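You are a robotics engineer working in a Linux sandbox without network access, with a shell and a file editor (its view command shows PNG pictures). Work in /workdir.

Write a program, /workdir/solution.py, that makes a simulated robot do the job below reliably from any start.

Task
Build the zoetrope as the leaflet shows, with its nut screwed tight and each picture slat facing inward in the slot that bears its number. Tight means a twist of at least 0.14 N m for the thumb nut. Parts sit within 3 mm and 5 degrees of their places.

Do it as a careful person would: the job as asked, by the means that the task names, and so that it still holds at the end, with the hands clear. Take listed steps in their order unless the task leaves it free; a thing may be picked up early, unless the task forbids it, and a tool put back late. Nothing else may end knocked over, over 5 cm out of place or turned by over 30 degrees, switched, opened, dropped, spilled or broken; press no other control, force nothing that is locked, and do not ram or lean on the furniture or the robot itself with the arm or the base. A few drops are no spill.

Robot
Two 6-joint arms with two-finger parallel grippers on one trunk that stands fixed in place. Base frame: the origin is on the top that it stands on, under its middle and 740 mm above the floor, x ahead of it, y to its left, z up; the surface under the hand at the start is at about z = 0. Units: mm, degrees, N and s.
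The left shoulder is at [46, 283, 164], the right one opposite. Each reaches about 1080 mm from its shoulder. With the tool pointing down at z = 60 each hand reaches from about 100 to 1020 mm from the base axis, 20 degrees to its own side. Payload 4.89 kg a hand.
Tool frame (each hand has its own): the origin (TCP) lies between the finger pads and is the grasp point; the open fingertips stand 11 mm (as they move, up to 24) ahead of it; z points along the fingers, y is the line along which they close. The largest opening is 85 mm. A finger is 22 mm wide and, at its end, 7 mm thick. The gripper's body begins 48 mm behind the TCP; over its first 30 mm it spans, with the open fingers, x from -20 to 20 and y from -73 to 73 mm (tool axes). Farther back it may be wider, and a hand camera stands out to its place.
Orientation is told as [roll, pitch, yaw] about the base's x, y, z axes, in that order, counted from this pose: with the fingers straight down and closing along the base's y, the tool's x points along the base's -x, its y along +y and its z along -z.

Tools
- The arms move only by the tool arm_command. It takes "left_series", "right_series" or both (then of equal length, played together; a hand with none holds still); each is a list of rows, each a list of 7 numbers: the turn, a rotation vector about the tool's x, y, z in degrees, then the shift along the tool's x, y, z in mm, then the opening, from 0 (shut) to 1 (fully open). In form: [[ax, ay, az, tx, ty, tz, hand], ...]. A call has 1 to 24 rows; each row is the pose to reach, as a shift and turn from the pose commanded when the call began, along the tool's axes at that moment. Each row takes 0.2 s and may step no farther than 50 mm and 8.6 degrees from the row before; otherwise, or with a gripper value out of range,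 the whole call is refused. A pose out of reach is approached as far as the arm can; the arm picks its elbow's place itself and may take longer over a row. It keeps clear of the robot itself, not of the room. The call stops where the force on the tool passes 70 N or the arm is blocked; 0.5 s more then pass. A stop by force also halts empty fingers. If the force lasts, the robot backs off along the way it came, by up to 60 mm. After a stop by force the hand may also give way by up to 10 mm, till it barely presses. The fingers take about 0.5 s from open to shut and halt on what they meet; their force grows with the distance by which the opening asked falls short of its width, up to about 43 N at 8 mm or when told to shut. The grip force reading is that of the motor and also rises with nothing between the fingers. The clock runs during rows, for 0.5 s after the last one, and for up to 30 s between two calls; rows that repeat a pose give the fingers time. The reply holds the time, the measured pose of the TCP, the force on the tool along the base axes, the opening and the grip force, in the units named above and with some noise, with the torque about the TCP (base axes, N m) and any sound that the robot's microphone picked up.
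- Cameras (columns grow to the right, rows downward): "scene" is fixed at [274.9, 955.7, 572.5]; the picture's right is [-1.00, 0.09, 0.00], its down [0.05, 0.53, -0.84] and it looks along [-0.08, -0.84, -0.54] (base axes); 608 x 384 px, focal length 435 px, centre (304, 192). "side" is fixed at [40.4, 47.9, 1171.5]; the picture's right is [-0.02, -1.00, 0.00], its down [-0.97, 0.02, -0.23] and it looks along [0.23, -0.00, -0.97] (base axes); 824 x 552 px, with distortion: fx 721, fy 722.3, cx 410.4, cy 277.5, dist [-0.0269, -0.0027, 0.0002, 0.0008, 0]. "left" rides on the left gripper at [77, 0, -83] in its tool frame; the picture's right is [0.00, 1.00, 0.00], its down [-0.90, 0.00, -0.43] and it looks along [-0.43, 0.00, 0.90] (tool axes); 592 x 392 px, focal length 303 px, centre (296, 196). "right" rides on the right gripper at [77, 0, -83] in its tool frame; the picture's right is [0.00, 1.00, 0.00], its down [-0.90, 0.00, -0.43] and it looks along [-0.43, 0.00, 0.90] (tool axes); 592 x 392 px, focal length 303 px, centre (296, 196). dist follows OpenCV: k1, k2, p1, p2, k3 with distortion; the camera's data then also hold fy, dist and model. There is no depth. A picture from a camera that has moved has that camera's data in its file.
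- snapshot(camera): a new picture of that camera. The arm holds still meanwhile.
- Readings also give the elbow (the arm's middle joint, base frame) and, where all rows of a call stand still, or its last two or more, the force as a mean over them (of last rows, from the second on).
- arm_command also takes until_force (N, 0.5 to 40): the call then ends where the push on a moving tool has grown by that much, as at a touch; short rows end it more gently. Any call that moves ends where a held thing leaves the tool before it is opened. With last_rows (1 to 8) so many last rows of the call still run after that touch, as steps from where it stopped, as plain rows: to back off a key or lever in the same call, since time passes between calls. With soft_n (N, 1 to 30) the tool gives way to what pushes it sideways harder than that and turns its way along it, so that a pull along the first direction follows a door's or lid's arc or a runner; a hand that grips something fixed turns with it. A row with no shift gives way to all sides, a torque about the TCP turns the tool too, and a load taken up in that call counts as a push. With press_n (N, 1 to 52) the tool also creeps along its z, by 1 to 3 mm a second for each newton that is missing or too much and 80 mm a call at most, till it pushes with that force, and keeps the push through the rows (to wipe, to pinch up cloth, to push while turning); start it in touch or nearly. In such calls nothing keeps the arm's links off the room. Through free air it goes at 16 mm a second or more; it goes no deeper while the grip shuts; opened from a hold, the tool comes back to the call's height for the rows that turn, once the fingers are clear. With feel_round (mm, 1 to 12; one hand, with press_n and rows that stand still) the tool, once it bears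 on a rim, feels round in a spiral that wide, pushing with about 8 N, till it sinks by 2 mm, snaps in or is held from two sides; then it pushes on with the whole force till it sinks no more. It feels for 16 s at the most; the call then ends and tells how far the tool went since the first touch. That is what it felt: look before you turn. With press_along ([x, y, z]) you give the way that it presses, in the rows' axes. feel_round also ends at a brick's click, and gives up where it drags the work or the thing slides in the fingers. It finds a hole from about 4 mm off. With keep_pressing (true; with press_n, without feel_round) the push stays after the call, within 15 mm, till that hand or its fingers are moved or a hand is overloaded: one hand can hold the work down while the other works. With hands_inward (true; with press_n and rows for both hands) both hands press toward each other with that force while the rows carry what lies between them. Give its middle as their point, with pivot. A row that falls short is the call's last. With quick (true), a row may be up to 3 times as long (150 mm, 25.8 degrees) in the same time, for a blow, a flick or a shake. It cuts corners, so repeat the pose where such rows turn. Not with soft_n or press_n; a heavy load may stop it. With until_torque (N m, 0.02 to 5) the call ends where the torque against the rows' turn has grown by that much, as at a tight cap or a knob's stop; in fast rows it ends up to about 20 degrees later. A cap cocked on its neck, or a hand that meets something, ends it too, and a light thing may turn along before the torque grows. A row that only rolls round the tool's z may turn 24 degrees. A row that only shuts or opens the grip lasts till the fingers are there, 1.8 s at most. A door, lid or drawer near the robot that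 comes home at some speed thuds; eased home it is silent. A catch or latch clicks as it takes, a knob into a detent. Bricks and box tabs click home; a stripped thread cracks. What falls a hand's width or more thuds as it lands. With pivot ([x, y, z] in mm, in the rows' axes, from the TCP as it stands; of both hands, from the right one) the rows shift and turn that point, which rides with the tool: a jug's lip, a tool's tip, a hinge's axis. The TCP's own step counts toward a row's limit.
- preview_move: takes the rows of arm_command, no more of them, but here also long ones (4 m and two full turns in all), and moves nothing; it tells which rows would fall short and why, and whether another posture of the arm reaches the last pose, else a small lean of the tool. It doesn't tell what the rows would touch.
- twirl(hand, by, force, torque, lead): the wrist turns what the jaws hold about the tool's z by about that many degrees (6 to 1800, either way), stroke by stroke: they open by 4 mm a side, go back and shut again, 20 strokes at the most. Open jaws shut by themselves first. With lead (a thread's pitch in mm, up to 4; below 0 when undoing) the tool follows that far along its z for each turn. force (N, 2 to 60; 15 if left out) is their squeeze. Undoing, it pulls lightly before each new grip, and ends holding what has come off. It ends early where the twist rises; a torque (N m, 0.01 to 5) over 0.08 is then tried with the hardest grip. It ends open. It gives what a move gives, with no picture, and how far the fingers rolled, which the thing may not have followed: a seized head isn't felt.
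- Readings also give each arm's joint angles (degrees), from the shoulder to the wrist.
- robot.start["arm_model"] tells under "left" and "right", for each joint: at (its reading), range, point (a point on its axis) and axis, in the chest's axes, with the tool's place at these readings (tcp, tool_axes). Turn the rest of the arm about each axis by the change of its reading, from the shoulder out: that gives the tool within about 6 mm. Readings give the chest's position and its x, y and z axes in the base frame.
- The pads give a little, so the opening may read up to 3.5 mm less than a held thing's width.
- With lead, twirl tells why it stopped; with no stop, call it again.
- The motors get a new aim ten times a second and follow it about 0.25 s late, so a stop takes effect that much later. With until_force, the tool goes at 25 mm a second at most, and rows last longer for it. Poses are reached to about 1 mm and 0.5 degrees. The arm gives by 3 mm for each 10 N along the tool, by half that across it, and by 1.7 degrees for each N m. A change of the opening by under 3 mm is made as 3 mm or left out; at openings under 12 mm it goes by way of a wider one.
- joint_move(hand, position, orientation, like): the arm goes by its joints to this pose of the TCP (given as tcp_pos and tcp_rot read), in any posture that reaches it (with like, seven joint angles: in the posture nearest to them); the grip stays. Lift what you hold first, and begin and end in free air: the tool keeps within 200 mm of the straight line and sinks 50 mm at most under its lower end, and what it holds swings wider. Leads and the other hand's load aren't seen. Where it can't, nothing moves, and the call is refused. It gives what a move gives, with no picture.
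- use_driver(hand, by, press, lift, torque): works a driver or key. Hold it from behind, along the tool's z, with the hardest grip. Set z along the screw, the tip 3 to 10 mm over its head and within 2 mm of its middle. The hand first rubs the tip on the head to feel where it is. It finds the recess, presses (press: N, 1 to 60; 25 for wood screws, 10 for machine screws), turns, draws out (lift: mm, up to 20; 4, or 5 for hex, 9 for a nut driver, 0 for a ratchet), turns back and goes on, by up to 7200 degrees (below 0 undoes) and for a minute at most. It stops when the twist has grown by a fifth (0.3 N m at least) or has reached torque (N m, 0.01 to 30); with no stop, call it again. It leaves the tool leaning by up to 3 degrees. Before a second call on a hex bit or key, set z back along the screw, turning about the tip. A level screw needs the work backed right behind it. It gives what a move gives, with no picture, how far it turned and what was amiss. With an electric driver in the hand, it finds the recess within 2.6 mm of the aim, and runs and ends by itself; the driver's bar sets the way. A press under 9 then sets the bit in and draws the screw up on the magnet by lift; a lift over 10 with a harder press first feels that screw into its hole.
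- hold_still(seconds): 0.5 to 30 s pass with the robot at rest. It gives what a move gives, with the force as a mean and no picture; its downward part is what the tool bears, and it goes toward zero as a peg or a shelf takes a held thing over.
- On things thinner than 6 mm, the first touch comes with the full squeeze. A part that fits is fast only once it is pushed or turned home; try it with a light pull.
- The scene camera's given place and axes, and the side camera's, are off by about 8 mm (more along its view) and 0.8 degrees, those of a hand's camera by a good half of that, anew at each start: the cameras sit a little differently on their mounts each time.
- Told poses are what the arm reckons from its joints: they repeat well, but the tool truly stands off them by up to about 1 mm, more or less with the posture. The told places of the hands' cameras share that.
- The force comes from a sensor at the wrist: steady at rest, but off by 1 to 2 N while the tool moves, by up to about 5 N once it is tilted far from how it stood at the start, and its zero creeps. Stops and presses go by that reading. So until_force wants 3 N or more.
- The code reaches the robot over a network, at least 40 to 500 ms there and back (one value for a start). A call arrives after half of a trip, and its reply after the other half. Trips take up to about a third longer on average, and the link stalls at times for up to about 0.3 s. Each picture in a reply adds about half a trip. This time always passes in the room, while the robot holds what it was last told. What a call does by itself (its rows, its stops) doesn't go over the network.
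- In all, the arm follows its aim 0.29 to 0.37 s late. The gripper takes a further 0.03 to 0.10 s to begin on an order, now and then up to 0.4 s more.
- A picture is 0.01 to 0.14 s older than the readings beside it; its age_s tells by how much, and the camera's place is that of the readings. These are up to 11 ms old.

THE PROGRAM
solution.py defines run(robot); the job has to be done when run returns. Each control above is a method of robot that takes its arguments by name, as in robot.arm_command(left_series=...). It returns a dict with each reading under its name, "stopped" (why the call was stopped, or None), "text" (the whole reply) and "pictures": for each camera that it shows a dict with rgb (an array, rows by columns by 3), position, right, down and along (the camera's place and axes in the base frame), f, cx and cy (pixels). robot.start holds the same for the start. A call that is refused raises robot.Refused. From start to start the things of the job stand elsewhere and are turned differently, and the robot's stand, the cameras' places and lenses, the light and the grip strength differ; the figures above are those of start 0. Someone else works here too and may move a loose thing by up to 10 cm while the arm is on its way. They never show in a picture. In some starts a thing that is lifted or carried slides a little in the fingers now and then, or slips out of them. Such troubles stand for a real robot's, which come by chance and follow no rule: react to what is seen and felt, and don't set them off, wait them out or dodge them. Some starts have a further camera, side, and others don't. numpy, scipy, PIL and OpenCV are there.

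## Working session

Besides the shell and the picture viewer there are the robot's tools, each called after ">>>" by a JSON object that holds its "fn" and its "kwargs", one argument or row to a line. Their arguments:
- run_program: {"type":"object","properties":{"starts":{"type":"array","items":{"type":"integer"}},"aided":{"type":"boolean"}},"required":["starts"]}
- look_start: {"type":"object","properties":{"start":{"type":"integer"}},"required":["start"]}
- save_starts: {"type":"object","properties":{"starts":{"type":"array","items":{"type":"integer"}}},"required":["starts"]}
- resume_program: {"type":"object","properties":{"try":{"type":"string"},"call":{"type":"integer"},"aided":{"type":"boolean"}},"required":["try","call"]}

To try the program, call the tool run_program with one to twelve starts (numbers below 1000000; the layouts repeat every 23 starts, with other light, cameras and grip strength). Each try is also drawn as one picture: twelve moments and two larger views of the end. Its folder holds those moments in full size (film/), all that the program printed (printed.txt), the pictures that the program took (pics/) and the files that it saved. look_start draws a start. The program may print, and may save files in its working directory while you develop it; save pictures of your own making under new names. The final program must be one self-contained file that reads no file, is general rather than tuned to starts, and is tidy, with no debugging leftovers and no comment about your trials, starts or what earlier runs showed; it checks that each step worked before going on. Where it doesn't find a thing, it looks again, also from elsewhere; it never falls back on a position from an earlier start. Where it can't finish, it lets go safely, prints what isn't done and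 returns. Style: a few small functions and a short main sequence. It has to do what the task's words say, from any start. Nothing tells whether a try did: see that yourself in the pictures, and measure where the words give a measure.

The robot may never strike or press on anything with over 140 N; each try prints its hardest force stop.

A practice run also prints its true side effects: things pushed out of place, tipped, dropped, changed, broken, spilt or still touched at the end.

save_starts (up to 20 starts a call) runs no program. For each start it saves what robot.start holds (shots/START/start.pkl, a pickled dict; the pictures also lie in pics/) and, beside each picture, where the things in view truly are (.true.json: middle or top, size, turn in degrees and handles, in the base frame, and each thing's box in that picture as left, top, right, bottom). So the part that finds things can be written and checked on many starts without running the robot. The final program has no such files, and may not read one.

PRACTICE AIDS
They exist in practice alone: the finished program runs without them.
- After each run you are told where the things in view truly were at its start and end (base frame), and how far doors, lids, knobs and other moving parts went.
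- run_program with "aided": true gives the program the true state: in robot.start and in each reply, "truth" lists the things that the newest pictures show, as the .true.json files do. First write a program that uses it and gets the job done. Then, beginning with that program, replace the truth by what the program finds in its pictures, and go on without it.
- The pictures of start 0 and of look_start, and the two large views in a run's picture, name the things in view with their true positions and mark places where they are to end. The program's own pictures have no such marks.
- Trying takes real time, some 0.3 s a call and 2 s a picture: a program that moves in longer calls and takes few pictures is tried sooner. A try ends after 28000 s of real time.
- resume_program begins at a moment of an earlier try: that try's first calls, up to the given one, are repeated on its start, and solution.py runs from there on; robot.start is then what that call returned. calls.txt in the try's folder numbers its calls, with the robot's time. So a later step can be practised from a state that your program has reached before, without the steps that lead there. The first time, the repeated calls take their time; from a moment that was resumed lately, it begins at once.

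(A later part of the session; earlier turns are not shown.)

>>> {"fn": "run_program", "kwargs": {
  "starts": [115,116,117,118,119,120,121,122,123,124,125,126],
  "aided": true
}}

```text
start 115: the program ran to its end; ended at 1495 s after 491 calls; force stops 0; side effects: none; picture: runs/035_start115/film.png
truly, at the start (base frame, mm): zoetrope foot middle [294.0, 30.0, 50.0], turned -105.0 degrees; steel collar middle [145.0, 112.0, 7.0], turned -75.0 degrees; slotted drum middle [313.0, 429.0, 13.0], turned -96.0 degrees; picture slat middle [265.0, -96.0, 53.0], turned -90.0 degrees; picture slat middle [170.0, 216.0, 53.0], turned -90.0 degrees; picture slat middle [360.0, 216.0, 53.0], turned -90.0 degrees; picture slat middle [170.0, -96.0, 53.0], turned -90.0 degrees; picture slat middle [265.0, 216.0, 53.0], turned -90.0 degrees; picture slat middle [360.0, -96.0, 53.0], turned -90.0 degrees; picture slat middle [170.0, 280.0, 53.0], turned -90.0 degrees; picture slat middle [265.0, -160.0, 53.0], turned -90.0 degrees; picture slat middle [360.0, -160.0, 53.0], turned -90.0 degrees; picture slat middle [265.0, 280.0, 53.0], turned -90.0 degrees; picture slat middle [170.0, -160.0, 53.0], turned -90.0 degrees; picture slat middle [360.0, 280.0, 53.0], turned -90.0 degrees; red hoop middle [286.0, -341.0, 10.0], turned -62.0 degrees
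truly, at the end (base frame, mm): zoetrope foot middle [294.0, 29.0, 50.0], turned -105.0 degrees; slotted drum middle [294.0, 29.0, 77.0], turned -105.0 degrees; picture slat middle [265.0, -96.0, 53.0], turned -90.0 degrees; picture slat middle [170.0, 216.0, 53.0], turned -90.0 degrees; picture slat middle [360.0, 216.0, 53.0], turned -90.0 degrees; picture slat middle [170.0, -96.0, 53.0], turned -90.0 degrees; picture slat middle [265.0, 216.0, 53.0], turned -90.0 degrees; picture slat middle [360.0, -96.0, 53.0], turned -90.0 degrees; picture slat middle [170.0, 280.0, 53.0], turned -90.0 degrees; picture slat middle [265.0, -160.0, 53.0], turned -90.0 degrees; picture slat middle [360.0, -160.0, 53.0], turned -90.0 degrees; picture slat middle [315.0, 109.0, 117.0], turned -15.0 degrees; picture slat middle [355.0, 91.0, 118.0], turned -45.0 degrees; picture slat middle [356.0, 336.0, 30.0], turned 90.0 degrees; red hoop middle [286.0, -341.0, 10.0], turned -62.0 degrees; thumb nut middle [294.0, 29.0, 100.0], turned 16.0 degrees
Stopped because there is no way to get a view. Not done: slat 12, slat 1, slat 2, slat 3, slat 4, slat 5, slat 6, slat 7, slat 8, slat 9

start 116: the program ran to its end; ended at 1002 s after 529 calls; force stops 0; side effects: none; picture: runs/035_start116/film.png
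truly, at the start (base frame, mm): zoetrope foot middle [293.0, 63.0, 50.0], turned -102.0 degrees; steel collar middle [106.0, 98.0, 7.0], turned -120.0 degrees; slotted drum middle [257.0, 464.0, 13.0], turned -120.0 degrees; picture slat middle [265.0, -96.0, 53.0], turned -90.0 degrees; picture slat middle [170.0, 216.0, 53.0], turned -90.0 degrees; picture slat middle [360.0, 216.0, 53.0], turned -90.0 degrees; picture slat middle [170.0, -96.0, 53.0], turned -90.0 degrees; picture slat middle [265.0, 216.0, 53.0], turned -90.0 degrees; picture slat middle [360.0, -96.0, 53.0], turned -90.0 degrees; picture slat middle [170.0, 280.0, 53.0], turned -90.0 degrees; picture slat middle [265.0, -160.0, 53.0], turned -90.0 degrees; picture slat middle [360.0, -160.0, 53.0], turned -90.0 degrees; picture slat middle [265.0, 280.0, 53.0], turned -90.0 degrees; picture slat middle [170.0, -160.0, 53.0], turned -90.0 degrees; picture slat middle [360.0, 280.0, 53.0], turned -90.0 degrees; red hoop middle [266.0, -344.0, 10.0], turned -92.0 degrees
truly, at the end (base frame, mm): zoetrope foot middle [357.0, 46.0, 50.0], turned -101.0 degrees; steel collar middle [357.0, 45.0, 57.0], turned -120.0 degrees; slotted drum middle [357.0, 46.0, 77.0], turned -120.0 degrees; picture slat middle [265.0, -96.0, 53.0], turned -90.0 degrees; picture slat middle [170.0, 216.0, 53.0], turned -90.0 degrees; picture slat middle [360.0, 216.0, 53.0], turned -90.0 degrees; picture slat middle [170.0, -96.0, 53.0], turned -90.0 degrees; picture slat middle [265.0, 216.0, 53.0], turned -90.0 degrees; picture slat middle [360.0, -96.0, 53.0], turned -90.0 degrees; picture slat middle [170.0, 280.0, 53.0], turned -90.0 degrees; picture slat middle [265.0, -160.0, 53.0], turned -90.0 degrees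; picture slat middle [360.0, -160.0, 53.0], turned -90.0 degrees; picture slat middle [398.0, 117.0, 117.0], turned -30.0 degrees; picture slat middle [431.0, 88.0, 118.0], turned -60.0 degrees; picture slat middle [180.0, 80.0, 2.0], turned -90.0 degrees; red hoop middle [266.0, -344.0, 10.0], turned -92.0 degrees
Stopped because there is no clear way for the left hand. Not done: slat 12, slat 1, slat 2, slat 3, slat 4, slat 5, slat 6, slat 7, slat 8, slat 9

start 117: the program ran to its end; ended at 1375 s after 625 calls; force stops 0; side effects: none; picture: runs/035_start117/film.png
truly, at the start (base frame, mm): zoetrope foot middle [358.0, 108.0, 50.0], turned -90.0 degrees; steel collar middle [205.0, 120.0, 7.0], turned -103.0 degrees; slotted drum middle [275.0, 488.0, 13.0], turned -104.0 degrees; picture slat middle [315.0, -46.0, 53.0], turned -90.0 degrees; picture slat middle [220.0, 266.0, 53.0], turned -90.0 degrees; picture slat middle [410.0, 266.0, 53.0], turned -90.0 degrees; picture slat middle [220.0, -46.0, 53.0], turned -90.0 degrees; picture slat middle [315.0, 266.0, 53.0], turned -90.0 degrees; picture slat middle [410.0, -46.0, 53.0], turned -90.0 degrees; picture slat middle [220.0, 330.0, 53.0], turned -90.0 degrees; picture slat middle [315.0, -110.0, 53.0], turned -90.0 degrees; picture slat middle [410.0, -110.0, 53.0], turned -90.0 degrees; picture slat middle [315.0, 330.0, 53.0], turned -90.0 degrees; picture slat middle [220.0, -110.0, 53.0], turned -90.0 degrees; picture slat middle [410.0, 330.0, 53.0], turned -90.0 degrees; red hoop middle [231.0, -279.0, 10.0], turned -88.0 degrees
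truly, at the end (base frame, mm): zoetrope foot middle [358.0, 108.0, 50.0], turned -90.0 degrees; steel collar middle [358.0, 108.0, 57.0], turned -103.0 degrees; slotted drum middle [358.0, 108.0, 77.0], turned -105.0 degrees; picture slat middle [444.0, 85.0, 117.0], turned -105.0 degrees; picture slat middle [180.0, 79.0, 2.0], turned 90.0 degrees; picture slat middle [220.0, -46.0, 53.0], turned -90.0 degrees; picture slat middle [315.0, 266.0, 53.0], turned -90.0 degrees; picture slat middle [410.0, -46.0, 53.0], turned -90.0 degrees; picture slat middle [220.0, 330.0, 53.0], turned -90.0 degrees; picture slat middle [315.0, -110.0, 53.0], turned -90.0 degrees; picture slat middle [410.0, -110.0, 53.0], turned -90.0 degrees; picture slat middle [381.0, 194.0, 117.0], turned -15.0 degrees; picture slat middle [421.0, 171.0, 117.0], turned -45.0 degrees; picture slat middle [444.0, 132.0, 117.0], turned -75.0 degrees; red hoop middle [231.0, -279.0, 10.0], turned -88.0 degrees; thumb nut middle [358.0, 108.0, 100.0], turned 101.0 degrees
Stopped because there is no clear way for the left hand. Not done: slat 2, slat 3, slat 4, slat 5, slat 6, slat 7, slat 8, slat 9

start 118: the program ran to its end; ended at 872 s after 469 calls; force stops 0; side effects: none; picture: runs/035_start118/film.png
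truly, at the start (base frame, mm): zoetrope foot middle [322.0, 113.0, 50.0], turned -85.0 degrees; steel collar middle [191.0, 178.0, 7.0], turned -70.0 degrees; slotted drum middle [275.0, 469.0, 13.0], turned -88.0 degrees; picture slat middle [315.0, -46.0, 53.0], turned -90.0 degrees; picture slat middle [220.0, 266.0, 53.0], turned -90.0 degrees; picture slat middle [410.0, 266.0, 53.0], turned -90.0 degrees; picture slat middle [220.0, -46.0, 53.0], turned -90.0 degrees; picture slat middle [315.0, 266.0, 53.0], turned -90.0 degrees; picture slat middle [410.0, -46.0, 53.0], turned -90.0 degrees; picture slat middle [220.0, 330.0, 53.0], turned -90.0 degrees; picture slat middle [315.0, -110.0, 53.0], turned -90.0 degrees; picture slat middle [410.0, -110.0, 53.0], turned -90.0 degrees; picture slat middle [315.0, 330.0, 53.0], turned -90.0 degrees; picture slat middle [220.0, -110.0, 53.0], turned -90.0 degrees; picture slat middle [410.0, 330.0, 53.0], turned -90.0 degrees; red hoop middle [203.0, -257.0, 10.0], turned -89.0 degrees
truly, at the end (base frame, mm): zoetrope foot middle [322.0, 112.0, 50.0], turned -86.0 degrees; steel collar middle [322.0, 112.0, 57.0], turned -74.0 degrees; slotted drum middle [321.0, 112.0, 77.0], turned -90.0 degrees; picture slat middle [315.0, -46.0, 53.0], turned -90.0 degrees; picture slat middle [220.0, 266.0, 53.0], turned -90.0 degrees; picture slat middle [412.0, 265.0, 53.0], turned -90.0 degrees; picture slat middle [220.0, -46.0, 53.0], turned -90.0 degrees; picture slat middle [315.0, 266.0, 53.0], turned -90.0 degrees; picture slat middle [410.0, -46.0, 53.0], turned -90.0 degrees; picture slat middle [220.0, 330.0, 53.0], turned -90.0 degrees; picture slat middle [315.0, -110.0, 53.0], turned -90.0 degrees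; picture slat middle [410.0, -110.0, 53.0], turned -90.0 degrees; picture slat middle [159.0, 80.0, 2.0], turned -89.0 degrees; picture slat middle [220.0, -110.0, 53.0], turned -90.0 degrees; picture slat middle [411.0, 331.0, 53.0], turned -90.0 degrees; red hoop middle [203.0, -257.0, 10.0], turned -89.0 degrees
Stopped because there is no clear way for the left hand. Not done: slat 10, slat 11, slat 12, slat 1, slat 2, slat 3, slat 4, slat 5, slat 6, slat 7, slat 8, slat 9

start 119: the program ran to its end; ended at 781 s after 412 calls; force stops 0; side effects: none; picture: runs/035_start119/film.png
truly, at the start (base frame, mm): zoetrope foot middle [342.0, 132.0, 50.0], turned -81.0 degrees; steel collar middle [164.0, 91.0, 7.0], turned -91.0 degrees; slotted drum middle [258.0, 490.0, 13.0], turned -96.0 degrees; picture slat middle [315.0, -46.0, 53.0], turned -90.0 degrees; picture slat middle [220.0, 266.0, 53.0], turned -90.0 degrees; picture slat middle [410.0, 266.0, 53.0], turned -90.0 degrees; picture slat middle [220.0, -46.0, 53.0], turned -90.0 degrees; picture slat middle [315.0, 266.0, 53.0], turned -90.0 degrees; picture slat middle [410.0, -46.0, 53.0], turned -90.0 degrees; picture slat middle [220.0, 330.0, 53.0], turned -90.0 degrees; picture slat middle [315.0, -110.0, 53.0], turned -90.0 degrees; picture slat middle [410.0, -110.0, 53.0], turned -90.0 degrees; picture slat middle [315.0, 330.0, 53.0], turned -90.0 degrees; picture slat middle [220.0, -110.0, 53.0], turned -90.0 degrees; picture slat middle [410.0, 330.0, 53.0], turned -90.0 degrees; red hoop middle [353.0, -303.0, 10.0], turned -102.0 degrees
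truly, at the end (base frame, mm): zoetrope foot middle [341.0, 131.0, 50.0], turned -81.0 degrees; steel collar middle [342.0, 131.0, 57.0], turned -91.0 degrees; slotted drum middle [341.0, 130.0, 77.0], turned -105.0 degrees; picture slat middle [315.0, -46.0, 53.0], turned -90.0 degrees; picture slat middle [220.0, 266.0, 53.0], turned -90.0 degrees; picture slat middle [410.0, 266.0, 53.0], turned -90.0 degrees; picture slat middle [220.0, -46.0, 53.0], turned -90.0 degrees; picture slat middle [315.0, 266.0, 53.0], turned -90.0 degrees; picture slat middle [410.0, -46.0, 53.0], turned -90.0 degrees; picture slat middle [220.0, 330.0, 53.0], turned -90.0 degrees; picture slat middle [315.0, -110.0, 53.0], turned -90.0 degrees; picture slat middle [410.0, -110.0, 53.0], turned -90.0 degrees; picture slat middle [179.0, 80.0, 2.0], turned -90.0 degrees; picture slat middle [220.0, -110.0, 53.0], turned -90.0 degrees; picture slat middle [412.0, 330.0, 53.0], turned -90.0 degrees; red hoop middle [353.0, -303.0, 10.0], turned -102.0 degrees
Stopped because there is no clear way for the left hand. Not done: slat 10, slat 11, slat 12, slat 1, slat 2, slat 3, slat 4, slat 5, slat 6, slat 7, slat 8, slat 9

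start 120: the program ran to its end; ended at 1151 s after 469 calls; force stops 0; side effects: none; picture: runs/035_start120/film.png
truly, at the start (base frame, mm): zoetrope foot middle [331.0, 78.0, 50.0], turned -99.0 degrees; steel collar middle [140.0, 112.0, 7.0], turned -86.0 degrees; slotted drum middle [421.0, 515.0, 13.0], turned -94.0 degrees; picture slat middle [315.0, -46.0, 53.0], turned -90.0 degrees; picture slat middle [220.0, 266.0, 53.0], turned -90.0 degrees; picture slat middle [410.0, 266.0, 53.0], turned -90.0 degrees; picture slat middle [220.0, -46.0, 53.0], turned -90.0 degrees; picture slat middle [315.0, 266.0, 53.0], turned -90.0 degrees; picture slat middle [410.0, -46.0, 53.0], turned -90.0 degrees; picture slat middle [220.0, 330.0, 53.0], turned -90.0 degrees; picture slat middle [315.0, -110.0, 53.0], turned -90.0 degrees; picture slat middle [410.0, -110.0, 53.0], turned -90.0 degrees; picture slat middle [315.0, 330.0, 53.0], turned -90.0 degrees; picture slat middle [220.0, -110.0, 53.0], turned -90.0 degrees; picture slat middle [410.0, 330.0, 53.0], turned -90.0 degrees; red hoop middle [237.0, -264.0, 10.0], turned -101.0 degrees
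truly, at the end (base frame, mm): zoetrope foot middle [331.0, 78.0, 50.0], turned -99.0 degrees; steel collar middle [331.0, 77.0, 57.0], turned -87.0 degrees; slotted drum middle [331.0, 78.0, 77.0], turned -90.0 degrees; picture slat middle [316.0, -70.0, 51.0], turned -90.0 degrees; picture slat middle [220.0, 266.0, 53.0], turned -90.0 degrees; picture slat middle [410.0, 266.0, 53.0], turned -90.0 degrees; picture slat middle [220.0, -46.0, 53.0], turned -90.0 degrees; picture slat middle [315.0, 266.0, 53.0], turned -90.0 degrees; picture slat middle [410.0, -46.0, 53.0], turned -90.0 degrees; picture slat middle [220.0, 330.0, 53.0], turned -90.0 degrees; picture slat middle [313.0, -110.0, 53.0], turned -90.0 degrees; picture slat middle [410.0, -110.0, 53.0], turned -90.0 degrees; picture slat middle [331.0, 164.0, 118.0], turned 0.0 degrees; picture slat middle [376.0, 154.0, 117.0], turned -30.0 degrees; picture slat middle [405.0, 120.0, 118.0], turned -60.0 degrees; red hoop middle [237.0, -264.0, 10.0], turned -101.0 degrees
Stopped because slat 1 is not in its rack. Not done: slat 1, slat 2, slat 3, slat 4, slat 5, slat 6, slat 7, slat 8, slat 9

start 121: the program ran to its end; ended at 1385 s after 470 calls; force stops 0; side effects: none; picture: runs/035_start121/film.png
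truly, at the start (base frame, mm): zoetrope foot middle [296.0, 66.0, 50.0], turned -72.0 degrees; steel collar middle [128.0, 89.0, 7.0], turned -79.0 degrees; slotted drum middle [276.0, 429.0, 13.0], turned -94.0 degrees; picture slat middle [265.0, -96.0, 53.0], turned -90.0 degrees; picture slat middle [170.0, 216.0, 53.0], turned -90.0 degrees; picture slat middle [360.0, 216.0, 53.0], turned -90.0 degrees; picture slat middle [170.0, -96.0, 53.0], turned -90.0 degrees; picture slat middle [265.0, 216.0, 53.0], turned -90.0 degrees; picture slat middle [360.0, -96.0, 53.0], turned -90.0 degrees; picture slat middle [170.0, 280.0, 53.0], turned -90.0 degrees; picture slat middle [265.0, -160.0, 53.0], turned -90.0 degrees; picture slat middle [360.0, -160.0, 53.0], turned -90.0 degrees; picture slat middle [265.0, 280.0, 53.0], turned -90.0 degrees; picture slat middle [170.0, -160.0, 53.0], turned -90.0 degrees; picture slat middle [360.0, 280.0, 53.0], turned -90.0 degrees; red hoop middle [317.0, -342.0, 10.0], turned -125.0 degrees
truly, at the end (base frame, mm): zoetrope foot middle [245.0, 22.0, 50.0], turned -74.0 degrees; steel collar middle [245.0, 22.0, 57.0], turned -79.0 degrees; slotted drum middle [245.0, 22.0, 77.0], turned -90.0 degrees; picture slat middle [265.0, -96.0, 53.0], turned -90.0 degrees; picture slat middle [170.0, 216.0, 53.0], turned -90.0 degrees; picture slat middle [360.0, 216.0, 53.0], turned -90.0 degrees; picture slat middle [170.0, -96.0, 53.0], turned -90.0 degrees; picture slat middle [267.0, 216.0, 53.0], turned -90.0 degrees; picture slat middle [360.0, -96.0, 53.0], turned -90.0 degrees; picture slat middle [170.0, 280.0, 53.0], turned -90.0 degrees; picture slat middle [265.0, -160.0, 53.0], turned -90.0 degrees; picture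 slat middle [360.0, -160.0, 53.0], turned -90.0 degrees; picture slat middle [263.0, 256.0, 51.0], turned -89.0 degrees; picture slat middle [170.0, -160.0, 53.0], turned -90.0 degrees; picture slat middle [360.0, 280.0, 53.0], turned -90.0 degrees; red hoop middle [317.0, -342.0, 10.0], turned -125.0 degrees
Stopped because there is no way to get a view. Not done: slat 10, slat 11, slat 12, slat 1, slat 2, slat 3, slat 4, slat 5, slat 6, slat 7, slat 8, slat 9

start 122: the program ran to its end; ended at 1454 s after 510 calls; force stops 0; side effects: none; picture: runs/035_start122/film.png
truly, at the start (base frame, mm): zoetrope foot middle [337.0, 130.0, 50.0], turned -104.0 degrees; steel collar middle [165.0, 145.0, 7.0], turned -56.0 degrees; slotted drum middle [260.0, 462.0, 13.0], turned -90.0 degrees; picture slat middle [315.0, -46.0, 53.0], turned -90.0 degrees; picture slat middle [220.0, 266.0, 53.0], turned -90.0 degrees; picture slat middle [410.0, 266.0, 53.0], turned -90.0 degrees; picture slat middle [220.0, -46.0, 53.0], turned -90.0 degrees; picture slat middle [315.0, 266.0, 53.0], turned -90.0 degrees; picture slat middle [410.0, -46.0, 53.0], turned -90.0 degrees; picture slat middle [220.0, 330.0, 53.0], turned -90.0 degrees; picture slat middle [315.0, -110.0, 53.0], turned -90.0 degrees; picture slat middle [410.0, -110.0, 53.0], turned -90.0 degrees; picture slat middle [315.0, 330.0, 53.0], turned -90.0 degrees; picture slat middle [220.0, -110.0, 53.0], turned -90.0 degrees; picture slat middle [410.0, 330.0, 53.0], turned -90.0 degrees; red hoop middle [373.0, -289.0, 10.0], turned -125.0 degrees
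truly, at the end (base frame, mm): zoetrope foot middle [336.0, 130.0, 50.0], turned -104.0 degrees; steel collar middle [336.0, 129.0, 57.0], turned -58.0 degrees; slotted drum middle [336.0, 129.0, 77.0], turned -90.0 degrees; picture slat middle [419.0, 129.0, 117.0], turned -90.0 degrees; picture slat middle [220.0, 307.0, 37.0], turned -13.0 degrees; picture slat middle [410.0, 266.0, 53.0], turned -90.0 degrees; picture slat middle [220.0, -46.0, 53.0], turned -90.0 degrees; picture slat middle [315.0, 266.0, 53.0], turned -90.0 degrees; picture slat middle [410.0, -46.0, 53.0], turned -90.0 degrees; picture slat middle [222.0, 381.0, 31.0], turned 90.0 degrees; picture slat middle [315.0, -110.0, 53.0], turned -90.0 degrees; picture slat middle [410.0, -110.0, 53.0], turned -90.0 degrees; picture slat middle [336.0, 218.0, 117.0], turned 0.0 degrees; picture slat middle [381.0, 206.0, 117.0], turned -30.0 degrees; picture slat middle [413.0, 174.0, 117.0], turned -60.0 degrees; red hoop middle [373.0, -289.0, 10.0], turned -125.0 degrees
Stopped because there is no way to get a view. Not done: slat 2, slat 3, slat 4, slat 5, slat 6, slat 7, slat 8, slat 9

start 123: the program ran to its end; ended at 858 s after 419 calls; force stops 0; side effects: none; picture: runs/035_start123/film.png
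truly, at the start (base frame, mm): zoetrope foot middle [354.0, 140.0, 50.0], turned -103.0 degrees; steel collar middle [183.0, 82.0, 7.0], turned -92.0 degrees; slotted drum middle [275.0, 514.0, 13.0], turned -106.0 degrees; picture slat middle [315.0, -46.0, 53.0], turned -90.0 degrees; picture slat middle [220.0, 266.0, 53.0], turned -90.0 degrees; picture slat middle [410.0, 266.0, 53.0], turned -90.0 degrees; picture slat middle [220.0, -46.0, 53.0], turned -90.0 degrees; picture slat middle [315.0, 266.0, 53.0], turned -90.0 degrees; picture slat middle [410.0, -46.0, 53.0], turned -90.0 degrees; picture slat middle [220.0, 330.0, 53.0], turned -90.0 degrees; picture slat middle [315.0, -110.0, 53.0], turned -90.0 degrees; picture slat middle [410.0, -110.0, 53.0], turned -90.0 degrees; picture slat middle [315.0, 330.0, 53.0], turned -90.0 degrees; picture slat middle [220.0, -110.0, 53.0], turned -90.0 degrees; picture slat middle [410.0, 330.0, 53.0], turned -90.0 degrees; red hoop middle [318.0, -291.0, 10.0], turned -101.0 degrees
truly, at the end (base frame, mm): zoetrope foot middle [353.0, 139.0, 50.0], turned -103.0 degrees; steel collar middle [354.0, 139.0, 57.0], turned -91.0 degrees; slotted drum middle [353.0, 139.0, 77.0], turned -104.0 degrees; picture slat middle [315.0, -46.0, 53.0], turned -90.0 degrees; picture slat middle [220.0, 266.0, 53.0], turned -90.0 degrees; picture slat middle [410.0, 266.0, 53.0], turned -90.0 degrees; picture slat middle [220.0, -46.0, 53.0], turned -90.0 degrees; picture slat middle [315.0, 266.0, 53.0], turned -90.0 degrees; picture slat middle [410.0, -46.0, 53.0], turned -90.0 degrees; picture slat middle [220.0, 330.0, 53.0], turned -90.0 degrees; picture slat middle [315.0, -110.0, 53.0], turned -90.0 degrees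; picture slat middle [410.0, -110.0, 53.0], turned -90.0 degrees; picture slat middle [375.0, 226.0, 117.0], turned -14.0 degrees; picture slat middle [182.0, 81.0, 2.0], turned 90.0 degrees; picture slat middle [410.0, 330.0, 53.0], turned -90.0 degrees; red hoop middle [318.0, -291.0, 10.0], turned -101.0 degrees
Stopped because there is no clear way for the left hand. Not done: slat 11, slat 12, slat 1, slat 2, slat 3, slat 4, slat 5, slat 6, slat 7, slat 8, slat 9

start 124: the program ran to its end; ended at 995 s after 674 calls; force stops 0; side effects: none; picture: runs/035_start124/film.png
truly, at the start (base frame, mm): zoetrope foot middle [306.0, 37.0, 50.0], turned -110.0 degrees; steel collar middle [132.0, 89.0, 7.0], turned -62.0 degrees; slotted drum middle [287.0, 459.0, 13.0], turned -110.0 degrees; picture slat middle [265.0, -96.0, 53.0], turned -90.0 degrees; picture slat middle [170.0, 216.0, 53.0], turned -90.0 degrees; picture slat middle [360.0, 216.0, 53.0], turned -90.0 degrees; picture slat middle [170.0, -96.0, 53.0], turned -90.0 degrees; picture slat middle [265.0, 216.0, 53.0], turned -90.0 degrees; picture slat middle [360.0, -96.0, 53.0], turned -90.0 degrees; picture slat middle [170.0, 280.0, 53.0], turned -90.0 degrees; picture slat middle [265.0, -160.0, 53.0], turned -90.0 degrees; picture slat middle [360.0, -160.0, 53.0], turned -90.0 degrees; picture slat middle [265.0, 280.0, 53.0], turned -90.0 degrees; picture slat middle [170.0, -160.0, 53.0], turned -90.0 degrees; picture slat middle [360.0, 280.0, 53.0], turned -90.0 degrees; red hoop middle [276.0, -360.0, 10.0], turned -113.0 degrees
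truly, at the end (base frame, mm): zoetrope foot middle [305.0, 36.0, 50.0], turned -110.0 degrees; slotted drum middle [305.0, 36.0, 77.0], turned -104.0 degrees; picture slat middle [391.0, 15.0, 117.0], turned -104.0 degrees; picture slat middle [369.0, -26.0, 117.0], turned -134.0 degrees; picture slat middle [329.0, -48.0, 118.0], turned -164.0 degrees; picture slat middle [284.0, -48.0, 118.0], turned 166.0 degrees; picture slat middle [243.0, -28.0, 117.0], turned 136.0 degrees; picture slat middle [222.0, 12.0, 118.0], turned 105.0 degrees; picture slat middle [197.0, 318.0, 17.0], turned -9.0 degrees; picture slat middle [265.0, -160.0, 53.0], turned -90.0 degrees; picture slat middle [360.0, -160.0, 53.0], turned -90.0 degrees; picture slat middle [326.0, 119.0, 118.0], turned -14.0 degrees; picture slat middle [367.0, 100.0, 117.0], turned -44.0 degrees; picture slat middle [387.0, 59.0, 118.0], turned -74.0 degrees; red hoop middle [276.0, -360.0, 10.0], turned -113.0 degrees; thumb nut middle [305.0, 36.0, 100.0], turned 20.0 degrees
Stopped because there is no way to take the stray. Not done: slat 7, slat 8, slat 9

start 125: the program ran to its end; ended at 678 s after 318 calls; force stops 0; side effects: none; picture: runs/035_start125/film.png
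truly, at the start (base frame, mm): zoetrope foot middle [338.0, 120.0, 50.0], turned -103.0 degrees; steel collar middle [185.0, 156.0, 7.0], turned -115.0 degrees; slotted drum middle [242.0, 505.0, 13.0], turned -98.0 degrees; picture slat middle [315.0, -46.0, 53.0], turned -90.0 degrees; picture slat middle [220.0, 266.0, 53.0], turned -90.0 degrees; picture slat middle [410.0, 266.0, 53.0], turned -90.0 degrees; picture slat middle [220.0, -46.0, 53.0], turned -90.0 degrees; picture slat middle [315.0, 266.0, 53.0], turned -90.0 degrees; picture slat middle [410.0, -46.0, 53.0], turned -90.0 degrees; picture slat middle [220.0, 330.0, 53.0], turned -90.0 degrees; picture slat middle [315.0, -110.0, 53.0], turned -90.0 degrees; picture slat middle [410.0, -110.0, 53.0], turned -90.0 degrees; picture slat middle [315.0, 330.0, 53.0], turned -90.0 degrees; picture slat middle [220.0, -110.0, 53.0], turned -90.0 degrees; picture slat middle [410.0, 330.0, 53.0], turned -90.0 degrees; red hoop middle [348.0, -289.0, 10.0], turned -94.0 degrees
truly, at the end (base frame, mm): zoetrope foot middle [338.0, 119.0, 50.0], turned -103.0 degrees; steel collar middle [338.0, 118.0, 57.0], turned -116.0 degrees; slotted drum middle [338.0, 118.0, 77.0], turned -90.0 degrees; picture slat middle [315.0, -46.0, 53.0], turned -90.0 degrees; picture slat middle [220.0, 266.0, 53.0], turned -90.0 degrees; picture slat middle [410.0, 266.0, 53.0], turned -90.0 degrees; picture slat middle [220.0, -46.0, 53.0], turned -90.0 degrees; picture slat middle [315.0, 266.0, 53.0], turned -90.0 degrees; picture slat middle [410.0, -46.0, 53.0], turned -90.0 degrees; picture slat middle [220.0, 330.0, 53.0], turned -90.0 degrees; picture slat middle [315.0, -110.0, 53.0], turned -90.0 degrees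; picture slat middle [410.0, -110.0, 53.0], turned -90.0 degrees; picture slat middle [337.0, 201.0, 117.0], turned 0.0 degrees; picture slat middle [382.0, 196.0, 117.0], turned -30.0 degrees; picture slat middle [484.0, 333.0, 2.0], turned -90.0 degrees; red hoop middle [348.0, -289.0, 10.0], turned -94.0 degrees
Stopped because there is no way to free the slat. Not done: slat 12, slat 1, slat 2, slat 3, slat 4, slat 5, slat 6, slat 7, slat 8, slat 9

start 126: the program ran to its end; ended at 915 s after 486 calls; force stops 0; side effects: none; picture: runs/035_start126/film.png
truly, at the start (base frame, mm): zoetrope foot middle [362.0, 127.0, 50.0], turned -114.0 degrees; steel collar middle [166.0, 101.0, 7.0], turned -119.0 degrees; slotted drum middle [363.0, 516.0, 13.0], turned -78.0 degrees; picture slat middle [315.0, -46.0, 53.0], turned -90.0 degrees; picture slat middle [220.0, 266.0, 53.0], turned -90.0 degrees; picture slat middle [410.0, 266.0, 53.0], turned -90.0 degrees; picture slat middle [220.0, -46.0, 53.0], turned -90.0 degrees; picture slat middle [315.0, 266.0, 53.0], turned -90.0 degrees; picture slat middle [410.0, -46.0, 53.0], turned -90.0 degrees; picture slat middle [220.0, 330.0, 53.0], turned -90.0 degrees; picture slat middle [315.0, -110.0, 53.0], turned -90.0 degrees; picture slat middle [410.0, -110.0, 53.0], turned -90.0 degrees; picture slat middle [315.0, 330.0, 53.0], turned -90.0 degrees; picture slat middle [220.0, -110.0, 53.0], turned -90.0 degrees; picture slat middle [410.0, 330.0, 53.0], turned -90.0 degrees; red hoop middle [234.0, -305.0, 10.0], turned -98.0 degrees
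truly, at the end (base frame, mm): zoetrope foot middle [362.0, 126.0, 50.0], turned -114.0 degrees; steel collar middle [362.0, 126.0, 57.0], turned -119.0 degrees; slotted drum middle [362.0, 126.0, 77.0], turned -75.0 degrees; picture slat middle [315.0, -46.0, 53.0], turned -90.0 degrees; picture slat middle [220.0, 266.0, 53.0], turned -90.0 degrees; picture slat middle [410.0, 266.0, 53.0], turned -90.0 degrees; picture slat middle [220.0, -46.0, 53.0], turned -90.0 degrees; picture slat middle [315.0, 266.0, 53.0], turned -90.0 degrees; picture slat middle [410.0, -46.0, 53.0], turned -90.0 degrees; picture slat middle [220.0, 330.0, 53.0], turned -90.0 degrees; picture slat middle [315.0, -110.0, 53.0], turned -90.0 degrees; picture slat middle [410.0, -110.0, 53.0], turned -90.0 degrees; picture slat middle [341.0, 206.0, 117.0], turned 15.0 degrees; picture slat middle [386.0, 212.0, 117.0], turned -15.0 degrees; picture slat middle [200.0, 80.0, 2.0], turned -90.0 degrees; red hoop middle [234.0, -305.0, 10.0], turned -98.0 degrees
Stopped because there is no clear way for the left hand. Not done: slat 12, slat 1, slat 2, slat 3, slat 4, slat 5, slat 6, slat 7, slat 8, slat 9
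```

```bash
cd /workdir; ls; ls runs | tail -30; wc -l src/*
```

```text
build.py
drops.py
ed.py
exp.py
exp2.py
exp_common.py
lean.py
lib0.py
lib1.py
meas.py
mont.py
ob.py
off.py
pics
pv.py
resume.py
runs
shots
solution.py
src
src_before_fallen
st.py
start0
t1.py
t2.py
t3.py
t4.py
t5.py
tl.py
v
028_start100
028_start101
028_start102
028_start103
028_start92
028_start93
028_start94
028_start95
028_start96
028_start97
028_start98
028_start99
029_start100
030_start100
031_start97
032_start97
033_start97
034_start102
035_start115
035_start116
035_start117
035_start118
035_start119
035_start120
035_start121
035_start122
035_start123
035_start124
035_start125
035_start126
   68 src/collect.py
   60 src/debug.py
   92 src/p1_geometry.py
  148 src/p2_models.py
  202 src/p3_vision.py
  121 src/p4_hand.py
  182 src/p5_bench.py
  582 src/p6_job.py
   48 src/p7_main.py
 1503 total
```

```bash
cd /workdir; cat src/p1* src/p2*
```

```text
"""Builds the zoetrope: collar, drum and thumb nut on the spindle, twelve slats in their slots, hoop on top.

Only the hand cameras are used. Parts are found by matching edge models to the pictures.
Units: mm, degrees, N. A hand's pose is [x, y, z, yaw, pitch, roll]; a frame is a 4 x 4 matrix.
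"""
import heapq
from collections import namedtuple
from copy import copy
from functools import partial
from itertools import product

import cv2
import numpy as np
from numpy.linalg import inv, norm
from scipy.optimize import linear_sum_assignment
from scipy.spatial.transform import Rotation


class Trouble(Exception):
    """A step did not work."""


# ---------------------------------------------------------------- geometry

DOWN = np.diag([-1.0, 1.0, -1.0, 1.0])


def frame(x=0, y=0, z=0, yaw=0, pitch=0, roll=0):
    matrix = np.eye(4)
    matrix[:3, :3] = Rotation.from_euler("ZYX", [yaw, pitch, roll], degrees=True).as_matrix()
    matrix[:3, 3] = x, y, z
    return matrix


def tool_frame(pose):
    return frame(*pose) @ DOWN


def carry(matrix, points):
    return points @ matrix[:3, :3].T + matrix[:3, 3]


def wrap(angle):
    return (angle + 180) % 360 - 180


def yaw_of(matrix):
    return np.degrees(np.arctan2(matrix[1, 0], matrix[0, 0]))


def tilt_of(matrix):
    return np.degrees(np.arccos(np.clip(matrix[2, 2], -1, 1)))


def apart(a, b):
    return norm(a[:3, 3] - b[:3, 3])


def raised(pose, height):
    return pose + [0, 0, height, 0, 0, 0]


def box(x, y, z, radius=0):
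    """A solid as (frame, half sizes, radius of its upright edges), from three spans."""
    spans = np.array([x, y, z], float)
    return frame(*spans.mean(1)), np.ptp(spans, axis=1) / 2, radius


def cylinder(radius, z):
    return box((-radius, radius), (-radius, radius), z, radius)


def placed(matrix, solids):
    return [(matrix @ local, half, radius) for local, half, radius in solids]


def corners(solid):
    matrix, half, radius = solid
    angle = np.radians(np.arange(9, 360, 18))
    out = np.column_stack([np.cos(angle), np.sin(angle)])
    rim = np.sign(out) * (half[:2] - radius) + radius * out
    return carry(matrix, np.array([(x, y, z) for x, y in rim for z in (-half[2], half[2])]))


def distance(solid, points):
    """How far the nearest of the points is from the solid; below zero inside it."""
    matrix, half, radius = solid
    x, y, z = (np.abs((points - matrix[:3, 3]) @ matrix[:3, :3]) - half + [radius, radius, 0]).T
    side = np.hypot(np.maximum(x, 0), np.maximum(y, 0)) + np.minimum(np.maximum(x, y), 0) - radius
    return np.min(np.hypot(np.maximum(side, 0), np.maximum(z, 0)) + np.minimum(np.maximum(side, z), 0))


# ---------------------------------------------------------------- what the parts look like

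COLOURS = np.log([(.93, .33, .33), (.97, .53, .27), (1.04, .81, .26), (.75, .86, .34), (.36, .72, .42),
                  (.26, .74, .82), (.24, .56, .90), (.34, .47, 1.08), (.54, .41, 1.04), (.75, .36, .85),
                  (.94, .39, .67), (.64, .45, .37)])  # of the numbers 1 to 12, against cream
# A tint weighs the step in log colour from inside an edge to outside it; a clear edge gives 1 or more.
DARK, BROWN, RED = np.array([1., 1., 1.]), np.array([-3., 3.7, 0.]), np.array([-2., 2., 0.])
BRASS, STEEL, SLATE = np.array([0., -2.5, 2.5]), np.array([7., 0., -7.]), np.array([2.5, 0., -1.])


def edge(points, along, outward, tint, wall=0):
    """Rows of [point, tangent, outward normal, tint, height of the wall below that may stand in its way]."""
    columns = np.broadcast_arrays(points, along, outward, tint)
    return np.column_stack([*columns, np.full(len(points), wall)]).astype(float)


def ring(radius, z, tint, count=48, wall=0, at=(0, 0), inward=False):
    angle = 2 * np.pi * (np.arange(count) + .5) / count
    out = np.column_stack([np.cos(angle), np.sin(angle), 0 * angle])
    return edge(radius * out + [*at, z], np.cross([0, 0, 1], out), -out if inward else out, tint, wall)


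def line(a, b, outward, tint, count, wall=0):
    a, b = np.array(a, float), np.array(b, float)
    return edge(a + np.outer((np.arange(count) + 1) / (count + 1), b - a), (b - a) / norm(b - a), outward, tint, wall)


def rectangle(x, y, z, tint, counts, wall=0):
    return np.vstack([line((s * x, -y, z), (s * x, y, z), (s, 0, 0), tint, counts[0], wall) for s in (-1, 1)]
                     + [line((-x, s * y, z), (x, s * y, z), (0, s, 0), tint, counts[1], wall) for s in (-1, 1)])


def turned(edges, matrix):
    turn = matrix[:3, :3].T
    return np.hstack([carry(matrix, edges[:, :3]), edges[:, 3:6] @ turn, edges[:, 6:9] @ turn, edges[:, 9:]])


def against_cream(number):
    colour = COLOURS[number - 1]
    return -2.5 * colour / (colour @ colour)


def hue(number):
    """A tint that gives 1 for that number's colour and 0 for any grey."""
    colour = COLOURS[number - 1] - COLOURS[number - 1].mean()
    return colour / (colour @ colour)


def slot(number, radius=86, z=6):
    """In the drum's frame: where that number's slat stands, its x pointing outward."""
    return frame(yaw=30 - 30 * number) @ frame(radius, 0, z)


def drum_edges():
    discs = [turned(ring(12.1, 0, against_cream(n), 16), slot(n, 57.25)) for n in range(1, 13)]
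    slots = [turned(rectangle(2.2, 18.3, 0, DARK, (5, 1)), slot(n, 86.3, 19.6)) for n in range(1, 13)]
    return np.vstack(discs + slots)


def band_edge(tint, count):
    """Where a slat's coloured band meets the cream field below it."""
    return line((-2, -17.5, 65.7), (-2, 17.5, 65.7), (0, 0, -1), tint, count)


def slat_edges(number=None):
    """The picture side, which faces -x."""
    band = against_cream(number) if number else np.array([.7, 1., 1.])
    parts = [band_edge(band, 10), line((-2, -17.5, 94), (-2, 17.5, 94), (0, 0, 1), -DARK - (band - band.mean()), 10)]
    for s in (-1, 1):
        parts.append(line((-2, s * 17.5, 65.7), (-2, s * 17.5, 94), (0, s, 0), band.mean() - band, 8))
        parts.append(line((-2, s * 17.5, 22), (-2, s * 17.5, 65.7), (0, s, 0), -DARK, 12))
    return np.vstack(parts)


# A stray is a slat that has fallen over. Its frame lies in the middle of its underside.
LYING = frame(z=2, pitch=90) @ frame(z=-47.5)  # the slat's frame in it, face up and its top toward +x
STRAY_OUTLINE = rectangle(47.5, 18, 4, SLATE, (8, 14), wall=4)


def stray_picture(number):
    parts = [band_edge(against_cream(number), 8), line((-2, -17.5, 94), (-2, 17.5, 94), (0, 0, 1), -hue(number), 4)]
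    for s in (-1, 1):
        parts.append(line((-2, s * 17.5, 65.7), (-2, s * 17.5, 94), (0, s, 0), -hue(number), 5))
        parts.append(line((-2, s * 17.5, 22), (-2, s * 17.5, 65.7), (0, s, 0), -DARK, 5))
    return np.vstack([turned(np.vstack(parts), LYING), STRAY_OUTLINE[STRAY_OUTLINE[:, 0] < -33]])


EDGES = {
    "foot": ring(74.7, 9, BROWN, 96, wall=2),
    "collar": np.vstack([ring(18.3, 14, STEEL, 32), ring(5.2, 14, DARK, 16)]),
    "nut": ring(15, 16.5, BRASS, 32, wall=13),
    "drum": drum_edges(),
    "hoop": np.vstack([ring(96.8, 19.5, RED, 64, wall=21), ring(81.2, 21, RED, 64, wall=4, inward=True)]),
    "rack": rectangle(109, 57.5, 20, BROWN, (12, 22), wall=20),
}
RACK_SLOTS = [frame(x, y, 5) for x in (-95, 0, 95) for y in (-32, 32)]
RACK_FRONT = np.vstack([EDGES["rack"]] + [turned(slat_edges()[::2], place) for place in RACK_SLOTS])
DRUM_OUTLINE = np.vstack([ring(96, 19.6, DARK, 36, wall=19.6), ring(74, 6, -DARK, 36), ring(14, 26, BRASS, 8, wall=20)])


# ---------------------------------------------------------------- what takes up room

def points_of(*edges):
    return np.vstack(edges)[:, :3]


def rings(*circles, at=(0, 0)):
    return points_of(*(ring(radius, z, DARK, int(radius * .7) + 4, at=at) for radius, z in circles))


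def grid(*axes):
    return np.array(np.meshgrid(*axes), float).reshape(3, -1).T


SURFACE = {
    "foot": rings((75, 11), (60, 20), (42, 30), (24, 38), (24, 50), *((5, z) for z in range(58, 101, 7))),
    "collar": rings((18, 14), (18, 5)),
    "nut": rings((15, 16), (15, 5), (4, 19)),
    "drum": rings((96, 20), (96, 10), (96, 0), (78, 20), (14, 26)),
    "hoop": rings((97, 20), (97, 0), (80, 20), (80, 0)),
    "rack": np.vstack([points_of(rectangle(109, 57.5, 20, DARK, (14, 28))),
                       grid(np.linspace(-109, 109, 13), np.linspace(-57.5, 57.5, 7), [20])]),
    "slat": np.vstack([grid([-2, 2], range(-18, 19, 6), [0, 95]), grid([-2, 2], [-18, 18], range(7, 95, 8))]),
}
SOLID = {
    "foot": [cylinder(75, (0, 20)), cylinder(24, (0, 50)), cylinder(5, (0, 100))],
    "collar": [cylinder(18, (0, 14))], "nut": [cylinder(15, (0, 19))],
    "drum": [cylinder(96, (0, 20))], "hoop": [cylinder(97, (0, 20))],
    "rack": [box((-109, 109), (-57.5, 57.5), (0, 20))], "slat": [box((-2, 2), (-18, 18), (0, 95))],
}
SURFACE["stray"], SOLID["stray"] = carry(LYING, SURFACE["slat"]), placed(LYING, SOLID["slat"])
STRAY_SWEEP = box((-47.5, 47.5), (-18, 18), (4, 26))  # what stands in here stops a sliding stray
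FIXTURES = np.vstack([
    grid(range(-45, 76, 10), range(-35, 36, 10), range(5, 116, 22)),  # the camera mast's clamp
    rings((50, 10), (50, 30), *((30, z) for z in range(130, 500, 20))),  # the mast
    *(rings(*((78, z) for z in range(10, 250, 25)), at=(60, y)) for y in (-420, 420)),  # the arms' bases
    grid([450], range(-350, 431, 20), range(0, 261, 20)) @ [[1, 0, 0], [0, 1, 0], [.6, 0, 1]],  # the leaflet's side
])
HAND_BODY = [box((-20, 20), (-73, 73), (-78, -48)), cylinder(44, (-140, -78)), cylinder(58, (-300, -140)),
             box((-65, -30), (-25, 25), (-125, -80)), box((30, 94), (-16, 16), (-104, -70))]
SHOULDER = cylinder(80, (0, 210))


def kind_of(name):
    """Slats go by their numbers, other things by their names."""
    return "slat" if isinstance(name, int) else name.split()[-1]
```

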